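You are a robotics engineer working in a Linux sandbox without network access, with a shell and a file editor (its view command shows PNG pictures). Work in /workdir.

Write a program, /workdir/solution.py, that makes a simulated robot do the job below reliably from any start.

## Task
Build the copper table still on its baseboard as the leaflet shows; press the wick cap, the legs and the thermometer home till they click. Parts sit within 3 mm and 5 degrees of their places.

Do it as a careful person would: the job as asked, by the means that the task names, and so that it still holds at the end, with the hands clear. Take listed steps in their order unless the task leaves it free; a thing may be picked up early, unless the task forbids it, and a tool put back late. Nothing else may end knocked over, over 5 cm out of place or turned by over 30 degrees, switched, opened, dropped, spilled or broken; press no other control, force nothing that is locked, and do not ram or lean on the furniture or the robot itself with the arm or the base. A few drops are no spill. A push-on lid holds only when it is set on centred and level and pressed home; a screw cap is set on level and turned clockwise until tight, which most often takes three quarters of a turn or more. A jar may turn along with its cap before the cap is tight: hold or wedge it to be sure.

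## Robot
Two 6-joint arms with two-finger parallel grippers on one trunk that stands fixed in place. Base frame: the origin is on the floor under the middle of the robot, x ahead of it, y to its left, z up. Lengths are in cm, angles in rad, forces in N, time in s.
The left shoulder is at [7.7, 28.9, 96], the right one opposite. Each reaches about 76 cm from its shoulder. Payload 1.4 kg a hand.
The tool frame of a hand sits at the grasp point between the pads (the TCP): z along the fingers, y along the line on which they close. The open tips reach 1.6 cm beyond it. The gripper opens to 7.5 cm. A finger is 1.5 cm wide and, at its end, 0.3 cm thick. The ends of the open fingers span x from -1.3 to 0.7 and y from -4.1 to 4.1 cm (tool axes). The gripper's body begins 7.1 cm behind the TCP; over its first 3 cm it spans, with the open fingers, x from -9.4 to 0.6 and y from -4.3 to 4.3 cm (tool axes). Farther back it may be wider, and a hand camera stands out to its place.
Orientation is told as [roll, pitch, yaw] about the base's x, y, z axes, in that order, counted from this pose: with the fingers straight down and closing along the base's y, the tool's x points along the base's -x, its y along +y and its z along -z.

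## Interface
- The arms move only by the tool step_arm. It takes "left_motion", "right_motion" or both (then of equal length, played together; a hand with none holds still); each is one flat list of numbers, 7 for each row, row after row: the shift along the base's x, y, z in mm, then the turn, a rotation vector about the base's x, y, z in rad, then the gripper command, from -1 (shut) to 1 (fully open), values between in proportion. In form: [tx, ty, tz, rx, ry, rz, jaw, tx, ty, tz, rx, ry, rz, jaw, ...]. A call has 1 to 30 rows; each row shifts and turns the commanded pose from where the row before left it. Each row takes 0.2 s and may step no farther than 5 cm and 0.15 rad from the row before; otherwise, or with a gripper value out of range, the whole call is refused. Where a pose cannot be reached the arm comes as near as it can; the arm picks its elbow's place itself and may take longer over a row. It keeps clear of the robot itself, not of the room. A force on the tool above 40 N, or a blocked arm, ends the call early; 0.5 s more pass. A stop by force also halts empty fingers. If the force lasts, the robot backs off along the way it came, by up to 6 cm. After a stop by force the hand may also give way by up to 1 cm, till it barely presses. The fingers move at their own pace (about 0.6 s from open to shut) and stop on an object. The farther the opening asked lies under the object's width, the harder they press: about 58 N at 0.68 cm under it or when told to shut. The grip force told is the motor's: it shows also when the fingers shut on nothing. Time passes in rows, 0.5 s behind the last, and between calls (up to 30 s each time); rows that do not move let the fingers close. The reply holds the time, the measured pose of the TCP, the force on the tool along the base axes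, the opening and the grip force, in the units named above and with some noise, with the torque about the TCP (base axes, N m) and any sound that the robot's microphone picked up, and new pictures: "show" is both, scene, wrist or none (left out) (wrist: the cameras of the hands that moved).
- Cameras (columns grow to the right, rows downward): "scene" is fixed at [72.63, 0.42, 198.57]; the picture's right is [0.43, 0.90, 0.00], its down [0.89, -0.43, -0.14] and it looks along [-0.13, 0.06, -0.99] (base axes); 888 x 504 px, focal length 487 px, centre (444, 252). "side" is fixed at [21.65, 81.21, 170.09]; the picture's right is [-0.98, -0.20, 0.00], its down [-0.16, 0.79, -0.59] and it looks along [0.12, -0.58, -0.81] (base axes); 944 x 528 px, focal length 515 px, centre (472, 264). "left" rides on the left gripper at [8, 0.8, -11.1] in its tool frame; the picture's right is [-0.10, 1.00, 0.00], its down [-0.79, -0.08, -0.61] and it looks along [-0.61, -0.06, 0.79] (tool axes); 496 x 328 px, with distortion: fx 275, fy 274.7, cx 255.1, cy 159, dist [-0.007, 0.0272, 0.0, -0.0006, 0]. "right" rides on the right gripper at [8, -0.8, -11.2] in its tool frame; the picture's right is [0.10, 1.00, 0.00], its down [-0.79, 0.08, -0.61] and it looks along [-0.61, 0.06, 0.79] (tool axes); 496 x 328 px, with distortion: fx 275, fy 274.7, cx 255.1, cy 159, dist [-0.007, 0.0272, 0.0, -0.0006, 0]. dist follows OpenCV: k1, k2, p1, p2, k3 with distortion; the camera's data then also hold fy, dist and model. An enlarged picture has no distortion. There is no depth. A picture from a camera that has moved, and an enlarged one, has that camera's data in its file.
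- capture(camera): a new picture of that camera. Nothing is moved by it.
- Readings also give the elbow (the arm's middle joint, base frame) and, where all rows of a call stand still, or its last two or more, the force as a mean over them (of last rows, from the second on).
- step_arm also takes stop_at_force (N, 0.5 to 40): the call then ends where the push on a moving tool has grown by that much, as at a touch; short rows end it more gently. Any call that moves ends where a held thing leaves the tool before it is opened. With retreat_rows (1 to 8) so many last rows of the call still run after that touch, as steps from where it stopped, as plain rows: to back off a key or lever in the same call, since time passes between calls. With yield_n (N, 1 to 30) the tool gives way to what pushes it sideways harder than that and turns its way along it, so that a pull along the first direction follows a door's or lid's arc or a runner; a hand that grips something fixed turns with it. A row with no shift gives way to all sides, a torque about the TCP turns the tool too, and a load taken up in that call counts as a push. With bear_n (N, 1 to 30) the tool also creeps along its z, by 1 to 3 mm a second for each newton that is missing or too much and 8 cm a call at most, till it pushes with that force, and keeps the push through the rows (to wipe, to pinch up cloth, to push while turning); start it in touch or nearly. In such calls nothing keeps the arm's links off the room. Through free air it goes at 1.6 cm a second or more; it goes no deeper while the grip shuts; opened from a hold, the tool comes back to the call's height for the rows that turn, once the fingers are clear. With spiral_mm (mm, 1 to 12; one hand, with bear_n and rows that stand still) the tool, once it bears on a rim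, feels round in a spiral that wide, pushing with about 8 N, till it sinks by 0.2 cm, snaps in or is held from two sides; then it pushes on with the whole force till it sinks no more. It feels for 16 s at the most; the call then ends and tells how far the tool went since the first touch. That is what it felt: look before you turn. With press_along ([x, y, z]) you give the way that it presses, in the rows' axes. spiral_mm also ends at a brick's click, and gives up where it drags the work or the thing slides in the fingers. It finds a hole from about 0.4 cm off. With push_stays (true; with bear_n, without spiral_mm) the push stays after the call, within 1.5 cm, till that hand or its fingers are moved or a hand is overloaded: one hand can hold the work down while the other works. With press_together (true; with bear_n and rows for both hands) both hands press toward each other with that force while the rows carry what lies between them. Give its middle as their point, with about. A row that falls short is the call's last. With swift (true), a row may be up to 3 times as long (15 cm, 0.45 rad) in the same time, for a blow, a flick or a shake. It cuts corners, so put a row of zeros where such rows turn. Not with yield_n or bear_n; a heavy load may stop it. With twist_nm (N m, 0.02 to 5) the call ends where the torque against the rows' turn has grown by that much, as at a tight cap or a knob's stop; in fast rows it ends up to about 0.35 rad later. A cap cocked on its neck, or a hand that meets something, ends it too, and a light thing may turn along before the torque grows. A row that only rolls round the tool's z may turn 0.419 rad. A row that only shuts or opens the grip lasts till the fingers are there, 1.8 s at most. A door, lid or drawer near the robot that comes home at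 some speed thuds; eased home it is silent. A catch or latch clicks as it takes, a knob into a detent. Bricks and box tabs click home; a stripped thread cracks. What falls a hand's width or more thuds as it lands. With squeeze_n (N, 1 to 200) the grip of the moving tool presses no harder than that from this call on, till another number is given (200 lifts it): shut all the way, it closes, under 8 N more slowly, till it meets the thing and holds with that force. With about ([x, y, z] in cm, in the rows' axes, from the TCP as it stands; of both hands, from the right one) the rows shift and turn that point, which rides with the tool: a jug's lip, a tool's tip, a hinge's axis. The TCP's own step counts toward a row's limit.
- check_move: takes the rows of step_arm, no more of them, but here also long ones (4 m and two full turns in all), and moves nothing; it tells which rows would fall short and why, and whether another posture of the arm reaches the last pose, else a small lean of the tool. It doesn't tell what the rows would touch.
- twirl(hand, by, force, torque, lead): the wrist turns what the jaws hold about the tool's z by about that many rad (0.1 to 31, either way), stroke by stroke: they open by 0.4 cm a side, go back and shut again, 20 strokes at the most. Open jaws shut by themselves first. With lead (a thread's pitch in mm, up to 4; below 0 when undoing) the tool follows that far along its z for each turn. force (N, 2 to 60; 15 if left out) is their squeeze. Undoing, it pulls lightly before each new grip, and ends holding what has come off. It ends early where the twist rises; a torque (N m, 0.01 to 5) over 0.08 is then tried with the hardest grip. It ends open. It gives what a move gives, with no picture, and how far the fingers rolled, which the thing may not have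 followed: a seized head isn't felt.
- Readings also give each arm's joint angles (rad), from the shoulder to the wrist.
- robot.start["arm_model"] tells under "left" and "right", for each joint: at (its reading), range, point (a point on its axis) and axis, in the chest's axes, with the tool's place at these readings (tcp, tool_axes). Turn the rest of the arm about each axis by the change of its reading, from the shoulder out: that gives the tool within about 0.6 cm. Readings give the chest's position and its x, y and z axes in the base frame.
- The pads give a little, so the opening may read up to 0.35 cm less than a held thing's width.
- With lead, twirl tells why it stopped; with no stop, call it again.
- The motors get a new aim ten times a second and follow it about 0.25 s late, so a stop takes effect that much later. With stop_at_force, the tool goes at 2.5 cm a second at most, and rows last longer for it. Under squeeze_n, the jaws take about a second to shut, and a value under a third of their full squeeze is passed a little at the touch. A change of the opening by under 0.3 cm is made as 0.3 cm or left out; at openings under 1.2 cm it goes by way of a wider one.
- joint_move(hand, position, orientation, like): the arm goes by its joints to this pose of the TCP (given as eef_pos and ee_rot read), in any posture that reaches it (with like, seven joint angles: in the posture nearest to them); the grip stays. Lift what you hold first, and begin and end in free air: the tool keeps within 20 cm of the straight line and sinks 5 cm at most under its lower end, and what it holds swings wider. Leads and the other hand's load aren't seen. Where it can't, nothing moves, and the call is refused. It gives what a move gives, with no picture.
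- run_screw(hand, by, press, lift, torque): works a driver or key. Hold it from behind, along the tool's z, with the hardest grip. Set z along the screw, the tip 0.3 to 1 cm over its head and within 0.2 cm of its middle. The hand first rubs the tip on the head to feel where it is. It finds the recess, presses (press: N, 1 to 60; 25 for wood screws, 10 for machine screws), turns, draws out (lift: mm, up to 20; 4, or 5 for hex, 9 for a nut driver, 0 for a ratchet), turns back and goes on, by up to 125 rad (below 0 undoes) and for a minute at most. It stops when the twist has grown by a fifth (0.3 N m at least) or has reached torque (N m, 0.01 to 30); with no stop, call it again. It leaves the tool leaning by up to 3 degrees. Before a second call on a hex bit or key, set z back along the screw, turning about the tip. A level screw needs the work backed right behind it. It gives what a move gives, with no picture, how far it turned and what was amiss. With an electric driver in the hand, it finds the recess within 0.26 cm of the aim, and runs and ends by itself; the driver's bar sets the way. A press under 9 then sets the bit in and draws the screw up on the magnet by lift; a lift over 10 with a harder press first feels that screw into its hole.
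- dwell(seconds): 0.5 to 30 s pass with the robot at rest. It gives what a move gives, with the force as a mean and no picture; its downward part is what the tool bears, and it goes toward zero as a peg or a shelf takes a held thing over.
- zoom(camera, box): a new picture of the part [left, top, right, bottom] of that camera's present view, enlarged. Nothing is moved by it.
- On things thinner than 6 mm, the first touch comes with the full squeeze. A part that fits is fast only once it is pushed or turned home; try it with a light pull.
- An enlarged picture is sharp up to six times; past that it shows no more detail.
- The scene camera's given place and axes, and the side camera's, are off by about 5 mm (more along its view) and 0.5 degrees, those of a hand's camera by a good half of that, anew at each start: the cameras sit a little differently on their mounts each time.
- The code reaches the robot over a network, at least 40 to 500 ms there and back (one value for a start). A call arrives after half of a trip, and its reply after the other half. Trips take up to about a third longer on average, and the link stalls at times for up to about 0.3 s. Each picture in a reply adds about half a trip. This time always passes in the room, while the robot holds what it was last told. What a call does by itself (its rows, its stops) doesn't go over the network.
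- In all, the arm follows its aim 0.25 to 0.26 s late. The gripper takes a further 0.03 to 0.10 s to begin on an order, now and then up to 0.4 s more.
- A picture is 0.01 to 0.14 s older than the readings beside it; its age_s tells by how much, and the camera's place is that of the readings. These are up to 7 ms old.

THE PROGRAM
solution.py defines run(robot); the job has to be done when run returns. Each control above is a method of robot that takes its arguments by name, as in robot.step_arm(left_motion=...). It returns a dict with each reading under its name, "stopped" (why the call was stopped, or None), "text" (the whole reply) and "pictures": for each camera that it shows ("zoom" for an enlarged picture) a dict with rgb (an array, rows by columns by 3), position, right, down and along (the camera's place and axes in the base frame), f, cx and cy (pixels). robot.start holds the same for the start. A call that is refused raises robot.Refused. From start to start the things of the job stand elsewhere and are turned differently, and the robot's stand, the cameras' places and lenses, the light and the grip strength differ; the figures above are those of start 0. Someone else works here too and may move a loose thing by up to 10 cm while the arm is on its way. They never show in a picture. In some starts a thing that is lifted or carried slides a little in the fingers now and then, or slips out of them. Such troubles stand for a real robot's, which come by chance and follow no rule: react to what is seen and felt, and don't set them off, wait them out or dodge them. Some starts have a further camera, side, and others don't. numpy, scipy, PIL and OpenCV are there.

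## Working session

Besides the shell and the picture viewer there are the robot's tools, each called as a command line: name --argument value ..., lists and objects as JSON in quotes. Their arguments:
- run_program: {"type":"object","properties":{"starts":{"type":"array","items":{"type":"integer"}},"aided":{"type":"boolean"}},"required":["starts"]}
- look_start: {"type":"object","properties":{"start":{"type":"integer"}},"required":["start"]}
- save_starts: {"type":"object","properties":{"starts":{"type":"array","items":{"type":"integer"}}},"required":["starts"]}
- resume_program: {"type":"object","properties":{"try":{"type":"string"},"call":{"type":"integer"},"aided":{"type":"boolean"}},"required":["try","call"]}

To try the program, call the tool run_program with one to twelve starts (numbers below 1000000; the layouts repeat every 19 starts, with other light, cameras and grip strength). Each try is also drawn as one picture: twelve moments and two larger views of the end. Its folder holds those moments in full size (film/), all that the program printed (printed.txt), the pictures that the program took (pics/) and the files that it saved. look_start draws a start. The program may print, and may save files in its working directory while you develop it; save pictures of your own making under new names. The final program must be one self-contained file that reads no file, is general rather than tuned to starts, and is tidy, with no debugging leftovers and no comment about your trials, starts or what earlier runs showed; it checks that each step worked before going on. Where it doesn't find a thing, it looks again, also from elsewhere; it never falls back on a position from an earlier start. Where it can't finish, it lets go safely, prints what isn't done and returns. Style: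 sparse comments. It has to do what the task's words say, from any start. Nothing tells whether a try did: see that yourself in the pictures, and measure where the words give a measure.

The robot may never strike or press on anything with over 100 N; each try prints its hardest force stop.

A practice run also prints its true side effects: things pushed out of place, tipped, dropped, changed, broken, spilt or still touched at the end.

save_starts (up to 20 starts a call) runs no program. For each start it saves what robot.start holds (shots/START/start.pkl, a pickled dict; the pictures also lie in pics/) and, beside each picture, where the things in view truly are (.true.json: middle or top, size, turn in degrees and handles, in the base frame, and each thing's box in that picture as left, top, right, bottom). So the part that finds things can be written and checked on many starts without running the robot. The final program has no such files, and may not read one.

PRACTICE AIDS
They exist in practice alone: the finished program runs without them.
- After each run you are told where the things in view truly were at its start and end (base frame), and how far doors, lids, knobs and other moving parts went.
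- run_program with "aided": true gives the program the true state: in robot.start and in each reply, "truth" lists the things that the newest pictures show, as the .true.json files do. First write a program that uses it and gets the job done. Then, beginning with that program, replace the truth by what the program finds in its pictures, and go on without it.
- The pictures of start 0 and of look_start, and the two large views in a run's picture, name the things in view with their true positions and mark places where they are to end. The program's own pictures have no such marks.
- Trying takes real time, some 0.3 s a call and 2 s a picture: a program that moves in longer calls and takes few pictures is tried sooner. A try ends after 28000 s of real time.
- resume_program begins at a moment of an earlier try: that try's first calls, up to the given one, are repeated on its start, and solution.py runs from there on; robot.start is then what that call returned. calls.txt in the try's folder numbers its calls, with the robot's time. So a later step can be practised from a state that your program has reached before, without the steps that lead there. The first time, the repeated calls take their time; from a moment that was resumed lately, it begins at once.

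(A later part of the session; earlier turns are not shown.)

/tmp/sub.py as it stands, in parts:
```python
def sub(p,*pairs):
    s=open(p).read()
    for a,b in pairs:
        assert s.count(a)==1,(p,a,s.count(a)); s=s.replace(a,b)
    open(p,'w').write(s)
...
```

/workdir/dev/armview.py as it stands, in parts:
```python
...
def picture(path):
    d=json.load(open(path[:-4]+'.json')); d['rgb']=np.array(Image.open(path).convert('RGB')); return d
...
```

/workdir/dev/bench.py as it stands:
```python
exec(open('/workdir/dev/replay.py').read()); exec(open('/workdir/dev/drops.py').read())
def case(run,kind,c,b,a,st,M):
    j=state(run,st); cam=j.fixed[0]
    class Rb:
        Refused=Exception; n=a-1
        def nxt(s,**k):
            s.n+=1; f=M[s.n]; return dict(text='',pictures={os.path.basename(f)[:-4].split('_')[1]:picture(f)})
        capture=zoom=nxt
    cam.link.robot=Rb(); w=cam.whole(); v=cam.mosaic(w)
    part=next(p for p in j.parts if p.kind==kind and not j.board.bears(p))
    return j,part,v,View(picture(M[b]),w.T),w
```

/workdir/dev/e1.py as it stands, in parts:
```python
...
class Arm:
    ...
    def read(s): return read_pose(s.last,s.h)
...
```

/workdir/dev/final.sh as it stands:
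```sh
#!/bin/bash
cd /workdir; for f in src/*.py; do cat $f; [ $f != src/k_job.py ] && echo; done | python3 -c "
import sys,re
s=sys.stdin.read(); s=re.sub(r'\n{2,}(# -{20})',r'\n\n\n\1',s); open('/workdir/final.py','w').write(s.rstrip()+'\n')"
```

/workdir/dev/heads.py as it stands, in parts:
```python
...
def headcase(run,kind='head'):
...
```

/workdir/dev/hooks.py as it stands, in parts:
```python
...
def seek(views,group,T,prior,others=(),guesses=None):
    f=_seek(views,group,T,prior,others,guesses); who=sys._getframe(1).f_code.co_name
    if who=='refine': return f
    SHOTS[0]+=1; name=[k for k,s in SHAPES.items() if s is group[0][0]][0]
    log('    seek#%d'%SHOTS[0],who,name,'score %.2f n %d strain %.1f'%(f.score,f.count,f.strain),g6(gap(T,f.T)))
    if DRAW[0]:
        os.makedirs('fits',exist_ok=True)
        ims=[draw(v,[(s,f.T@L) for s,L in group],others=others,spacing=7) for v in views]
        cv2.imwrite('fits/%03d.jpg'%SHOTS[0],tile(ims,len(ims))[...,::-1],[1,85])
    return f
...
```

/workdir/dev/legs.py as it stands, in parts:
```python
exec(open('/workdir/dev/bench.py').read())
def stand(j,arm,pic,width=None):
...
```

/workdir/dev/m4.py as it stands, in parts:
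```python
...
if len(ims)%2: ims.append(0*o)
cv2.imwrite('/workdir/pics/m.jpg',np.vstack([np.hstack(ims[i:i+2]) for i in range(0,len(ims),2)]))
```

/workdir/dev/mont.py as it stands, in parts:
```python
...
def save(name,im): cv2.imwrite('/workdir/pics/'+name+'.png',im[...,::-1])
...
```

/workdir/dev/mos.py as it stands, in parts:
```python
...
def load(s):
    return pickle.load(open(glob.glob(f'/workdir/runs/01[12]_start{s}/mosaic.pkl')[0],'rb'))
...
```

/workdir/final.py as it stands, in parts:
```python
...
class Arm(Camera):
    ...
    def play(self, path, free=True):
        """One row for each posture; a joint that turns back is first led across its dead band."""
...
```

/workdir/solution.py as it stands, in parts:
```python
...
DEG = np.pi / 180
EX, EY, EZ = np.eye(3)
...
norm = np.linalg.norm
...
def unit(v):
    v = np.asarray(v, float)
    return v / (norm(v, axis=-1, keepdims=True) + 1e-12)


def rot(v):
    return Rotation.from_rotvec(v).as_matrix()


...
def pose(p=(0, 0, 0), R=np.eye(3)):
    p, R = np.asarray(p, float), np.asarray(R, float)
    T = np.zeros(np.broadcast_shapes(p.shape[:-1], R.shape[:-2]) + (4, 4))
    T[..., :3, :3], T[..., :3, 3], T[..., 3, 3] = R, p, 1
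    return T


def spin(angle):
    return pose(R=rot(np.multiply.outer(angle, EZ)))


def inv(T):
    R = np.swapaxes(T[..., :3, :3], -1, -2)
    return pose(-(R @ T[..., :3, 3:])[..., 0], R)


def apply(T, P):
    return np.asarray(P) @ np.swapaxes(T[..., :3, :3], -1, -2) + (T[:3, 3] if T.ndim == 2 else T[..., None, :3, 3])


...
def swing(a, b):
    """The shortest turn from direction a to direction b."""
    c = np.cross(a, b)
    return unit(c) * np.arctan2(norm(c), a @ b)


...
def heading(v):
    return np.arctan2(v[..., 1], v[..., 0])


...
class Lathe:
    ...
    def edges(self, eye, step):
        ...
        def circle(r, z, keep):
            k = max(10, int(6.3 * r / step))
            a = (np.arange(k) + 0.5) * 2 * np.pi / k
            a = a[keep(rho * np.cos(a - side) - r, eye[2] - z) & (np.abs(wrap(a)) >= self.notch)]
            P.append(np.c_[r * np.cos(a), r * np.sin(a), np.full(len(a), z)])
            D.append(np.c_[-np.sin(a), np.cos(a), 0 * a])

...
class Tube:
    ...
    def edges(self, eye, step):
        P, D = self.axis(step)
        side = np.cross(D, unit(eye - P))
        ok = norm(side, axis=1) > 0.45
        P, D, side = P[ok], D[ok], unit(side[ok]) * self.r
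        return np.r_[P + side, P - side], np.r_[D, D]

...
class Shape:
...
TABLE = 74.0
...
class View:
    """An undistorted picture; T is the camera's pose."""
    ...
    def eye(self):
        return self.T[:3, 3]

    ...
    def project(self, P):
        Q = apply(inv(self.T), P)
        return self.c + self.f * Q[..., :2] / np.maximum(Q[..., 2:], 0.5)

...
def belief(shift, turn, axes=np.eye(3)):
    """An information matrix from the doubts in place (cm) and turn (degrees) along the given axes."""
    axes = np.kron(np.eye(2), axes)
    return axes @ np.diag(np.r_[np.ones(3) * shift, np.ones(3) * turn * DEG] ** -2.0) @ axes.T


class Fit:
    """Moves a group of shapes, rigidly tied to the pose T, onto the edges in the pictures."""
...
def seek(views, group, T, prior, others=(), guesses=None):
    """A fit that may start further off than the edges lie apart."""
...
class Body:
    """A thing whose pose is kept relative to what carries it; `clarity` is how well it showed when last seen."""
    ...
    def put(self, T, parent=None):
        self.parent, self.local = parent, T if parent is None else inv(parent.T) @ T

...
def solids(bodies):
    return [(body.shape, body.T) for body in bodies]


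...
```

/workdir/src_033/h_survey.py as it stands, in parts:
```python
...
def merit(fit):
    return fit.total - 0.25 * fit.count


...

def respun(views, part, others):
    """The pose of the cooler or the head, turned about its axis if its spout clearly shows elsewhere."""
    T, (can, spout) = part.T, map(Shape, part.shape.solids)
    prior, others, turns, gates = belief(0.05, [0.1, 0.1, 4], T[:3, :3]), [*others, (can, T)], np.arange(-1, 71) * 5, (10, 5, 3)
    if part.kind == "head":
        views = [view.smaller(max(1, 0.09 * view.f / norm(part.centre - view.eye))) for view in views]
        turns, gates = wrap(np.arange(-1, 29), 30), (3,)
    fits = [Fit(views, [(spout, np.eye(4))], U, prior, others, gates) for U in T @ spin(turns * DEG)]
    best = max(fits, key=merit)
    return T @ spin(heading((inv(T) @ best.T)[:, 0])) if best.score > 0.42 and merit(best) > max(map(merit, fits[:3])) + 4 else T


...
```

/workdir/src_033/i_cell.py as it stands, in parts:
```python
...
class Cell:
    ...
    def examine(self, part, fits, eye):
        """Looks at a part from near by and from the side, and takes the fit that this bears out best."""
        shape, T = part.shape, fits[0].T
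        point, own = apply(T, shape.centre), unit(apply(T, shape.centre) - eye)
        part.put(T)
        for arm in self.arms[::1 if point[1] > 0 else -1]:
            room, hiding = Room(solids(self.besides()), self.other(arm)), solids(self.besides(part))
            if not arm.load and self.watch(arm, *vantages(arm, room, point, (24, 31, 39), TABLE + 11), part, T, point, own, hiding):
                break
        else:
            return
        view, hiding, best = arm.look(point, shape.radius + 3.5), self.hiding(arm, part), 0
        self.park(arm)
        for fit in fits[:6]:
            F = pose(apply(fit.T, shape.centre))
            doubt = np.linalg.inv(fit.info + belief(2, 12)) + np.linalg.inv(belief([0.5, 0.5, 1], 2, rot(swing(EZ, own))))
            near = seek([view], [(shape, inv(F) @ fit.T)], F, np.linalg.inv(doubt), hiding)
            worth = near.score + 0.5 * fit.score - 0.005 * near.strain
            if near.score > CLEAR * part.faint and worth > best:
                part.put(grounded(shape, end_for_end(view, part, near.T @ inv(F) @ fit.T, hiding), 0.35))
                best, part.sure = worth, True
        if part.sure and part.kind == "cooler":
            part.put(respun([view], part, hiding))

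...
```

```bash
cd /workdir; cp solution.py final_033.py; cat > /tmp/e5.py <<'E'
exec(open('dev/sub.py').read())
sub('src/h_survey.py',
('''def respun(views, part, others):
    """The pose of the cooler or the head, turned about its axis if its spout clearly shows elsewhere."""
''','''def respun(views, part, others, either_end=False):
    """The pose of the cooler or the head, turned about its axis or end for end if its spout clearly shows elsewhere."""
'''),
('''    fits = [Fit(views, [(spout, np.eye(4))], U, prior, others, gates) for U in T @ spin(turns * DEG)]
    best = max(fits, key=merit)
    return T @ spin(heading((inv(T) @ best.T)[:, 0])) if best.score > 0.42 and merit(best) > max(map(merit, fits[:3])) + 4 else T
''','''    ends = [T, T @ pose(can.cloud[:, 2].max() * EZ, rot(np.pi * EX))][:1 + either_end]
    fits = [Fit(views, [(spout, np.eye(4))], U, prior, others, gates) for end in ends for U in end @ spin(turns * DEG)]
    best = max(fits, key=merit)
    end = ends[fits.index(best) // len(turns)]
    return end @ spin(heading((inv(end) @ best.T)[:, 0])) if best.score > 0.42 and merit(best) > max(map(merit, fits[:3])) + 4 else T
'''))
sub('src/i_cell.py',
("part.put(respun([view], part, hiding))","part.put(respun([view], part, hiding, either_end=int(abs(part.T[2, 2]) < 0.7)))"))
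E
python3 /tmp/e5.py; cat > /tmp/t5.py <<'E'
import sys; sys.argv=['x']
exec(open('/workdir/dev/bench.py').read())
P='/workdir/runs/033_start128/pics/'
view=View(picture(P+'594_zoom.png')); print(view.size,view.eye)
part=Body('cooler'); sh=part.shape; print('top',Shape(sh.solids[0]).cloud[:,2].max())
def ground(u,v,z):
    d=view.T[:3,:3]@np.r_[(np.array([u,v])*view.size/[657,429]-view.c)/view.f,1]; return view.eye+d*(z-view.eye[2])/d[2]
a,b=ground(408,683-429,TABLE+2.87),ground(243,675-429,TABLE+2.87); ax=unit(b-a); mid=(a+b)/2; print(mid,norm(b-a))
can=Shape(sh.solids[0]); F=pose(mid); T0=pose(mid-3.9*ax,rot(swing(EZ,ax)))
f=seek([view],[(can,inv(F)@T0)],F,belief(1,5),[]); T0=f.T@inv(F)@T0; print('can',f.score,f.count)
flip=pose(7.8*EZ,rot(np.pi*EX)); imgs=[]
for name,base in (('right',T0),('wrong',T0@flip)):
    for s in (0,90,180,270):
        U=base@spin(s*DEG); F=pose(apply(U,sh.centre))
        g=seek([view],[(sh,inv(F)@U)],F,belief(0.4,2),[]); part.put(g.T@inv(F)@U); t=time.time()
        old=respun([view],part,[]); new=respun([view],part,[],1)
        print(name,s,'score %.2f'%g.score,'old axis %.2f'%(old[:3,2]@ax),'new axis %.2f'%(new[:3,2]@ax),'spout',new[:3,0].round(2),'%.1fs'%(time.time()-t))
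    img=view.rgb.copy()
    for T,col in ((part.T,(255,0,0)),(new,(0,255,255))):
        for p in view.project(sh.edges(T,view.eye,0.15)[0]): cv2.circle(img,tuple(map(int,p)),1,col,-1)
    imgs.append(img)
Image.fromarray(np.hstack(imgs)).save('/workdir/pics/m.jpg')
E
python3 /tmp/t5.py; grep -l "examine cooler" runs/*/log.txt; grep -h "examine cooler" runs/*/log.txt | cut -c1-140 | tail -20
```

```text
[496 324] [ 10.16 -59.95  91.68]
top 7.8
[ 34.27 -46.46  76.87] 8.052458152880417
runs/027_start58/log.txt
runs/027_start59/log.txt
runs/027_start60/log.txt
runs/028_start67/log.txt
runs/029_start78/log.txt
runs/030_start82/log.txt
runs/030_start84/log.txt
runs/030_start86/log.txt
runs/032_start109/log.txt
[915 1889s]     seek#670 examine cooler score 0.19 n 141 strain 0.3 [-0.9 -2.6 -4.1 -0.3 -0.2  0.1]
[918 1896s]     seek#671 examine cooler score 0.01 n 179 strain 0.6 [-5.4 -3.1 -6.5  0.4  0.4 -0.4]
[923 1913s]     seek#672 examine cooler score 0.23 n 128 strain 8.4 [ 16.6   1.2 -35.8   6.7   2.1   0.2]
[923 1913s]     seek#673 examine cooler score 0.12 n 158 strain 1.8 [ 6.2  1.1 -2.3  4.3  1.1  0. ]
[928 1935s]     seek#674 examine cooler score 0.09 n 220 strain 1.6 [ 1.3 -2.7  0.8 -7.9 -2.4 -3.4]
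[933 1975s]     seek#675 examine cooler score 0.01 n 210 strain 0.5 [ 4.3 -1.4  6.   0.5 -1.   0.4]
[938 1998s]     seek#676 examine cooler score 0.03 n 195 strain 9.5 [-43.7  -7.2  31.7  -0.9   5.5   0.7]
[943 2018s]     seek#677 examine cooler score 0.04 n 175 strain 0.2 [-3.2 -1.8  2.8  1.  -3.7 -0.2]
[981 2086s]     seek#686 examine cooler score 0.68 n 212 strain 1.7 [-0.8  3.  -1.7 -0.1 -0.6  1.1]
[72 176s]     seek#15 examine cooler score 0.67 n 224 strain 0.4 [ 0.8  1.4 -0.9 -0.3 -0.4  0.5]
[72 176s]     seek#16 examine cooler score 0.67 n 224 strain 0.4 [ 0.8  1.3 -0.9 -0.5 -0.3  0.5]
[617 1356s]     seek#393 examine cooler score 0.75 n 227 strain 0.7 [-0.7 -2.3 -2.9  0.3  1.   0.3]
[538 966s]     seek#364 examine cooler score 0.65 n 226 strain 0.7 [-1.  -0.6 -1.5  0.9 -0.4  1.3]
[69 168s]     seek#15 examine cooler score 0.71 n 223 strain 4.9 [ 8.7  5.6 -0.9 -1.7  0.1 21.1]
[69 168s]     seek#16 examine cooler score 0.71 n 223 strain 1.6 [-0.6  3.4 -1.4 -1.7  0.2 -6.2]
[71 185s]     seek#15 examine cooler score 0.68 n 212 strain 0.8 [ 3.6  2.6 -0.7 -0.5  0.6  1.2]
[70 202s]     seek#15 examine cooler score 0.56 n 230 strain 1.4 [ 0.6  1.2  3.  -1.2  0.6  2.3]
[70 202s]     seek#16 examine cooler score 0.56 n 230 strain 1.3 [ 0.2  0.6  2.6 -1.1  0.6  2.2]
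[77 167s]     seek#15 examine cooler score 0.60 n 227 strain 1.2 [ 4.8  0.9 -3.   0.2  0.4 -0.6]
[77 167s]     seek#16 examine cooler score 0.61 n 227 strain 1.3 [ 4.7  0.9 -3.   0.   0.4 -1.2]
Traceback (most recent call last):
  File "/tmp/t5.py", line 10, in <module>
    f=seek([view],[(can,inv(F)@T0)],F,belief(1,5),[]); T0=f.T@inv(F)@T0; print('can',f.score,f.count)
  File "<string>", line 22, in seek
IndexError: list index out of range
```

View /workdir/pics/m.jpg

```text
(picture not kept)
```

```bash
cd /workdir; dev/final.sh; diff final_033.py final.py; python3 - <<'E'
s=open('/tmp/t5.py').read()
s=s.replace("exec(open('/workdir/dev/bench.py').read())","""import json,time
from PIL import Image
exec(open('/workdir/final.py').read())
def picture(path):
    d=json.load(open(path[:-4]+'.json')); d['rgb']=np.array(Image.open(path).convert('RGB')); return d""")
open('/tmp/t5.py','w').write(s)
E
rm pics/m.jpg; python3 /tmp/t5.py
```

```text
1228,1229c1228,1229
< def respun(views, part, others):
<     """The pose of the cooler or the head, turned about its axis if its spout clearly shows elsewhere."""
---
> def respun(views, part, others, either_end=False):
>     """The pose of the cooler or the head, turned about its axis or end for end if its spout clearly shows elsewhere."""
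1235c1235,1236
<     fits = [Fit(views, [(spout, np.eye(4))], U, prior, others, gates) for U in T @ spin(turns * DEG)]
---
>     ends = [T, T @ pose(can.cloud[:, 2].max() * EZ, rot(np.pi * EX))][:1 + either_end]
>     fits = [Fit(views, [(spout, np.eye(4))], U, prior, others, gates) for end in ends for U in end @ spin(turns * DEG)]
1237c1238,1239
<     return T @ spin(heading((inv(T) @ best.T)[:, 0])) if best.score > 0.42 and merit(best) > max(map(merit, fits[:3])) + 4 else T
---
>     end = ends[fits.index(best) // len(turns)]
>     return end @ spin(heading((inv(end) @ best.T)[:, 0])) if best.score > 0.42 and merit(best) > max(map(merit, fits[:3])) + 4 else T
1496c1498
<             part.put(respun([view], part, hiding))
---
>             part.put(respun([view], part, hiding, either_end=int(abs(part.T[2, 2]) < 0.7)))
[496 324] [ 10.16 -59.95  91.68]
top 7.8
[ 34.27119999 -46.45693418  76.87      ] 8.052458152880417
can 0.5275129273861743 125
right 0 score 0.52 old axis 1.00 new axis 1.00 spout [-0.8  -0.46 -0.4 ] 1.1s
right 90 score 0.45 old axis 1.00 new axis 1.00 spout [-0.8  -0.45 -0.4 ] 1.2s
right 180 score 0.50 old axis 1.00 new axis 1.00 spout [-0.8  -0.45 -0.4 ] 1.2s
right 270 score 0.45 old axis 1.00 new axis 1.00 spout [-0.8  -0.45 -0.4 ] 1.2s
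wrong 0 score 0.51 old axis -1.00 new axis 1.00 spout [-0.79 -0.47 -0.39] 1.2s
wrong 90 score 0.43 old axis -1.00 new axis 1.00 spout [-0.79 -0.46 -0.4 ] 1.2s
wrong 180 score 0.48 old axis -1.00 new axis 1.00 spout [-0.79 -0.47 -0.39] 1.2s
wrong 270 score 0.44 old axis -1.00 new axis 1.00 spout [-0.79 -0.47 -0.39] 1.2s
```

```bash
cd /workdir; python3 - <<'E'
import os,glob,time,re
for rn in ('033_start128','033_start111','032_start107','031*'):
    d=glob.glob('runs/'+rn)[0]; fs=sorted(glob.glob(d+'/pics/*.png'),key=lambda f:int(os.path.basename(f).split('_')[0]))
    print(d,[(int(os.path.basename(f).split('_')[0]),time.strftime('%H:%M',time.gmtime(os.path.getmtime(f)))) for f in fs[::max(1,len(fs)//10)]+fs[-1:]])
import numpy as np
T={126:([48.7,-3.4,-147],[55.9,1.2],[55.9,1.2],[55.8,1.2],[55.8,1.1],[55.7,1.1],[38.9,-9.7],[43.4,-6.8],[44.9,-5.8],[51.6,-1.5],[55.7,1.1]),
110:([44.3,-4.3,-98],[45.4,4.2],[45.4,4.2],[45.4,4.1],[45.4,4.2],[45.3,4.2],[42.9,-15.9],[43.4,-10.6],[43.6,-8.7],[44.7,-0.7],[45.3,4.2]),
111:([43,10,-90],[43,18.5],[43,18.5],[42.9,18.5],[42.9,18.4],[42.8,18.5],[43,-1.9],[43,3.6],[43,5.5],[42.9,13.5],[42.8,18.4]),
112:([53.8,6.6,-84],[52.9,15.1],[52.9,15.1],[52.8,15],[52.8,15.1],[52.8,15.1],[54.8,-5.2],[54.4,.2],[54.3,2.1],[53.3,10.2],[52.7,15.1]),
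113:([48,0,-90],[48.1,8.4],[48.1,8.4],[48,8.5],[48,8.5],[48,8.5],[48,-11.9],[47.9,-6.4],[47.9,-4.5],[47.9,3.6],[48,8.5]),
114:([48,10,-90],[47.9,18.6],[47.9,18.6],[48,18.5],[47.9,18.6],[47.9,18.7],[48.1,-1.8],[48,3.6],[47.9,5.6],[47.9,13.7],[47.9,18.6]),
115:([55.5,9.1,-93],[55.8,17.6],[55.8,17.6],[55.8,17.5],[55.9,17.5],[55.8,17.5],[55,-2.6],[55.1,2.7],[55.2,4.6],[55.6,12.6],[55.8,17.5])}
L={}
for s,(b,*P) in T.items():
    a=np.radians(b[2]); R=np.array([[np.cos(a),np.sin(a)],[-np.sin(a),np.cos(a)]]); L[s]=(np.array(P)-b[:2])@R.T
ref=np.median(list(L.values()),0)*[1,0]; print(ref[:,0].round(2))
for s in L: print(s,(10*np.linalg.norm(L[s]-ref,axis=1)).round(1))
E
```

```text
runs/033_start128 [(0, '00:00'), (207, '00:00'), (467, '00:00'), (700, '00:00'), (886, '00:00'), (1091, '00:00'), (1297, '00:00'), (1490, '00:00'), (1690, '00:00'), (1861, '00:00'), (2068, '00:00'), (2096, '00:00')]
runs/033_start111 [(0, '00:00'), (85, '00:00'), (180, '00:00'), (271, '00:00'), (365, '00:00'), (463, '00:00'), (548, '00:00'), (638, '00:00'), (744, '00:00'), (832, '00:00'), (925, '00:00'), (932, '00:00')]
runs/032_start107 [(0, '00:00'), (77, '00:00'), (161, '00:00'), (242, '00:00'), (326, '00:00'), (410, '00:00'), (487, '00:00'), (573, '00:00'), (676, '00:00'), (755, '00:00'), (814, '00:00'), (817, '00:00')]
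runs/031_start83 [(817, '00:00'), (868, '00:00'), (896, '00:00'), (924, '00:00'), (952, '00:00'), (980, '00:00'), (1010, '00:00'), (1041, '00:00'), (1075, '00:00'), (1108, '00:00'), (1155, '00:00'), (1163, '00:00')]
[-8.54 -8.54 -8.47 -8.5  -8.5  11.8   6.4   4.5  -3.6  -8.5 ]
126 [0.6 0.6 0.1 1.3 1.8 1.6 1.1 0.6 1.3 1.8]
110 [1.  1.  0.8 1.2 2.  2.6 0.4 0.9 1.1 2. ]
111 [0.4 0.4 1.  1.4 2.  1.  0.  0.  1.4 2.2]
112 [0.1 0.1 1.2 1.2 1.2 2.4 0.8 0.4 1.3 2.2]
113 [1.8 1.8 0.3 0.  0.  1.  1.  1.  1.  0. ]
114 [1.1 1.1 0.3 1.4 2.2 1.  0.  1.4 1.4 1.4]
115 [1.5 1.5 1.6 1.  1.7 1.4 0.7 0.6 1.3 1.7]
```

```bash
cd /workdir; cat > /tmp/t6.py <<'E'
import sys; sys.argv=['x']
exec(open('/workdir/dev/heads.py').read())
old={}; exec(open('/workdir/final_033.py').read(),old); new={}; exec(open('/workdir/final.py').read(),new)
same=[]
def respun(views,part,others,**k):
    a,b=old['respun'](views,part,others),new['respun'](views,part,others,**k); same.append((part.kind,bool(np.array_equal(a,b)))); return b
for rn,kind in (('032_start103','cooler'),('032_start109','cooler'),('032_start103','head'),('032_start106','head')):
    c=headcase(rn,kind)
    if c: play(c,None,3)
print(collections.Counter(same))
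E
python3 /tmp/t6.py 2>&1 | tail -3; sed -i 's/either_end=int(abs(part.T\[2, 2\]) < 0.7))/either_end=bool(abs(part.T[2, 2]) < 0.7))/' src/i_cell.py; dev/final.sh; python3 /tmp/unused.py | head -6; python3 /tmp/t5.py | tail -4; cp final.py solution.py; python3 -c "
import importlib.util as u; s=u.spec_from_file_location('s','/workdir/solution.py'); m=u.module_from_spec(s); s.loader.exec_module(m); print(m.run)"; diff final_033.py solution.py | grep -c '^>'; grep -n "open(\|pickle\|truth" solution.py; rm -rf __pycache__
```

```text
Counter({('cooler', True): 6, ('head', True): 6})
edges unused {'eye'}
placed unused {'given'}
known unused {'others'}
spots unused {'radius'}
stands_out unused {'known'}
long lines 0 140
wrong 0 score 0.51 old axis -1.00 new axis 1.00 spout [-0.79 -0.47 -0.39] 1.1s
wrong 90 score 0.43 old axis -1.00 new axis 1.00 spout [-0.79 -0.46 -0.4 ] 1.1s
wrong 180 score 0.48 old axis -1.00 new axis 1.00 spout [-0.79 -0.47 -0.39] 1.1s
wrong 270 score 0.44 old axis -1.00 new axis 1.00 spout [-0.79 -0.47 -0.39] 1.1s
<function run at 0x7f9d27aa16c0>
7
```

View /workdir/runs/033_start114/film.png

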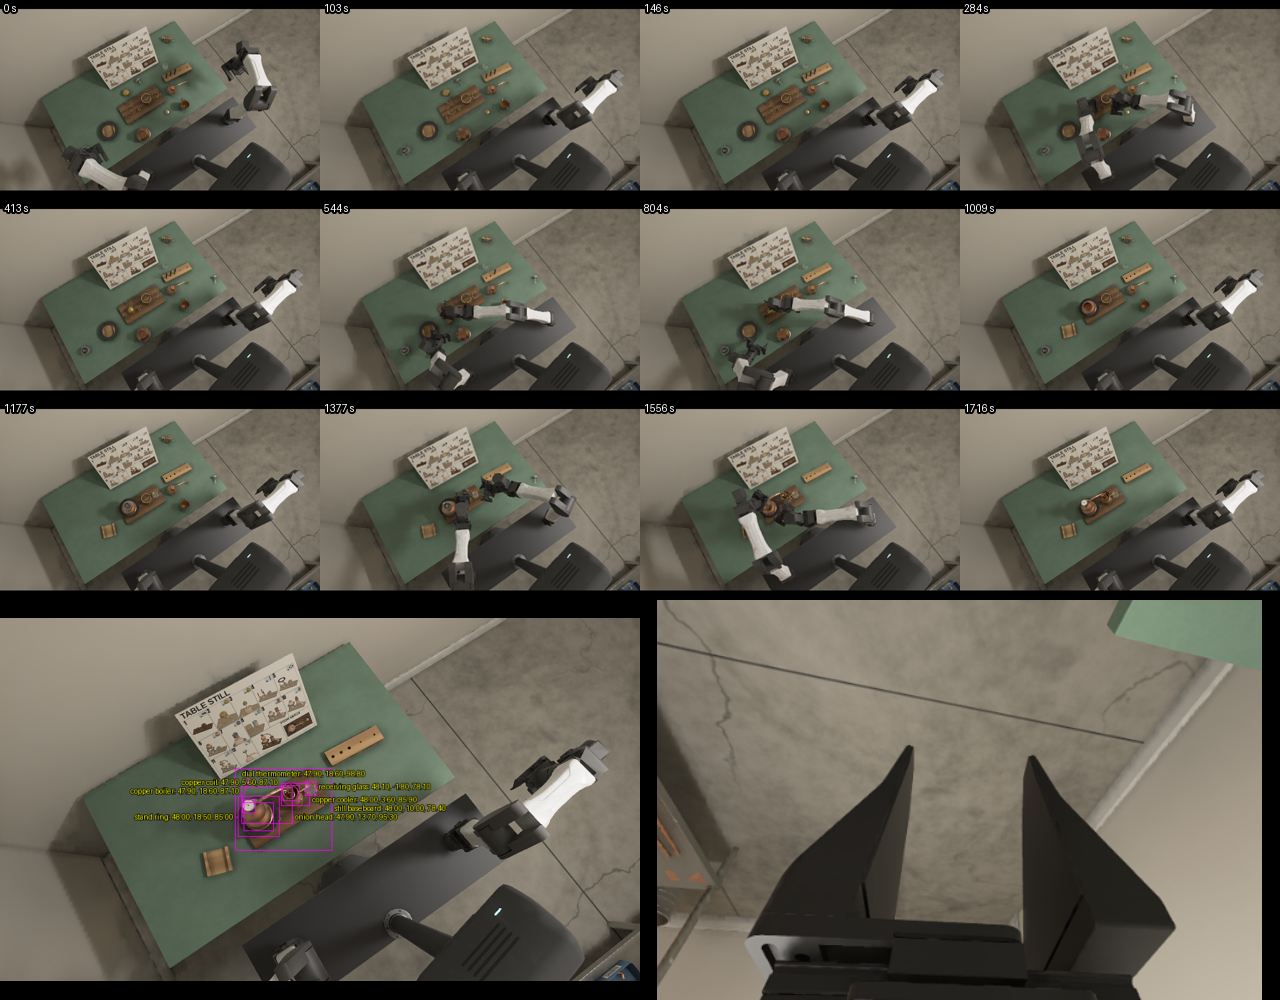

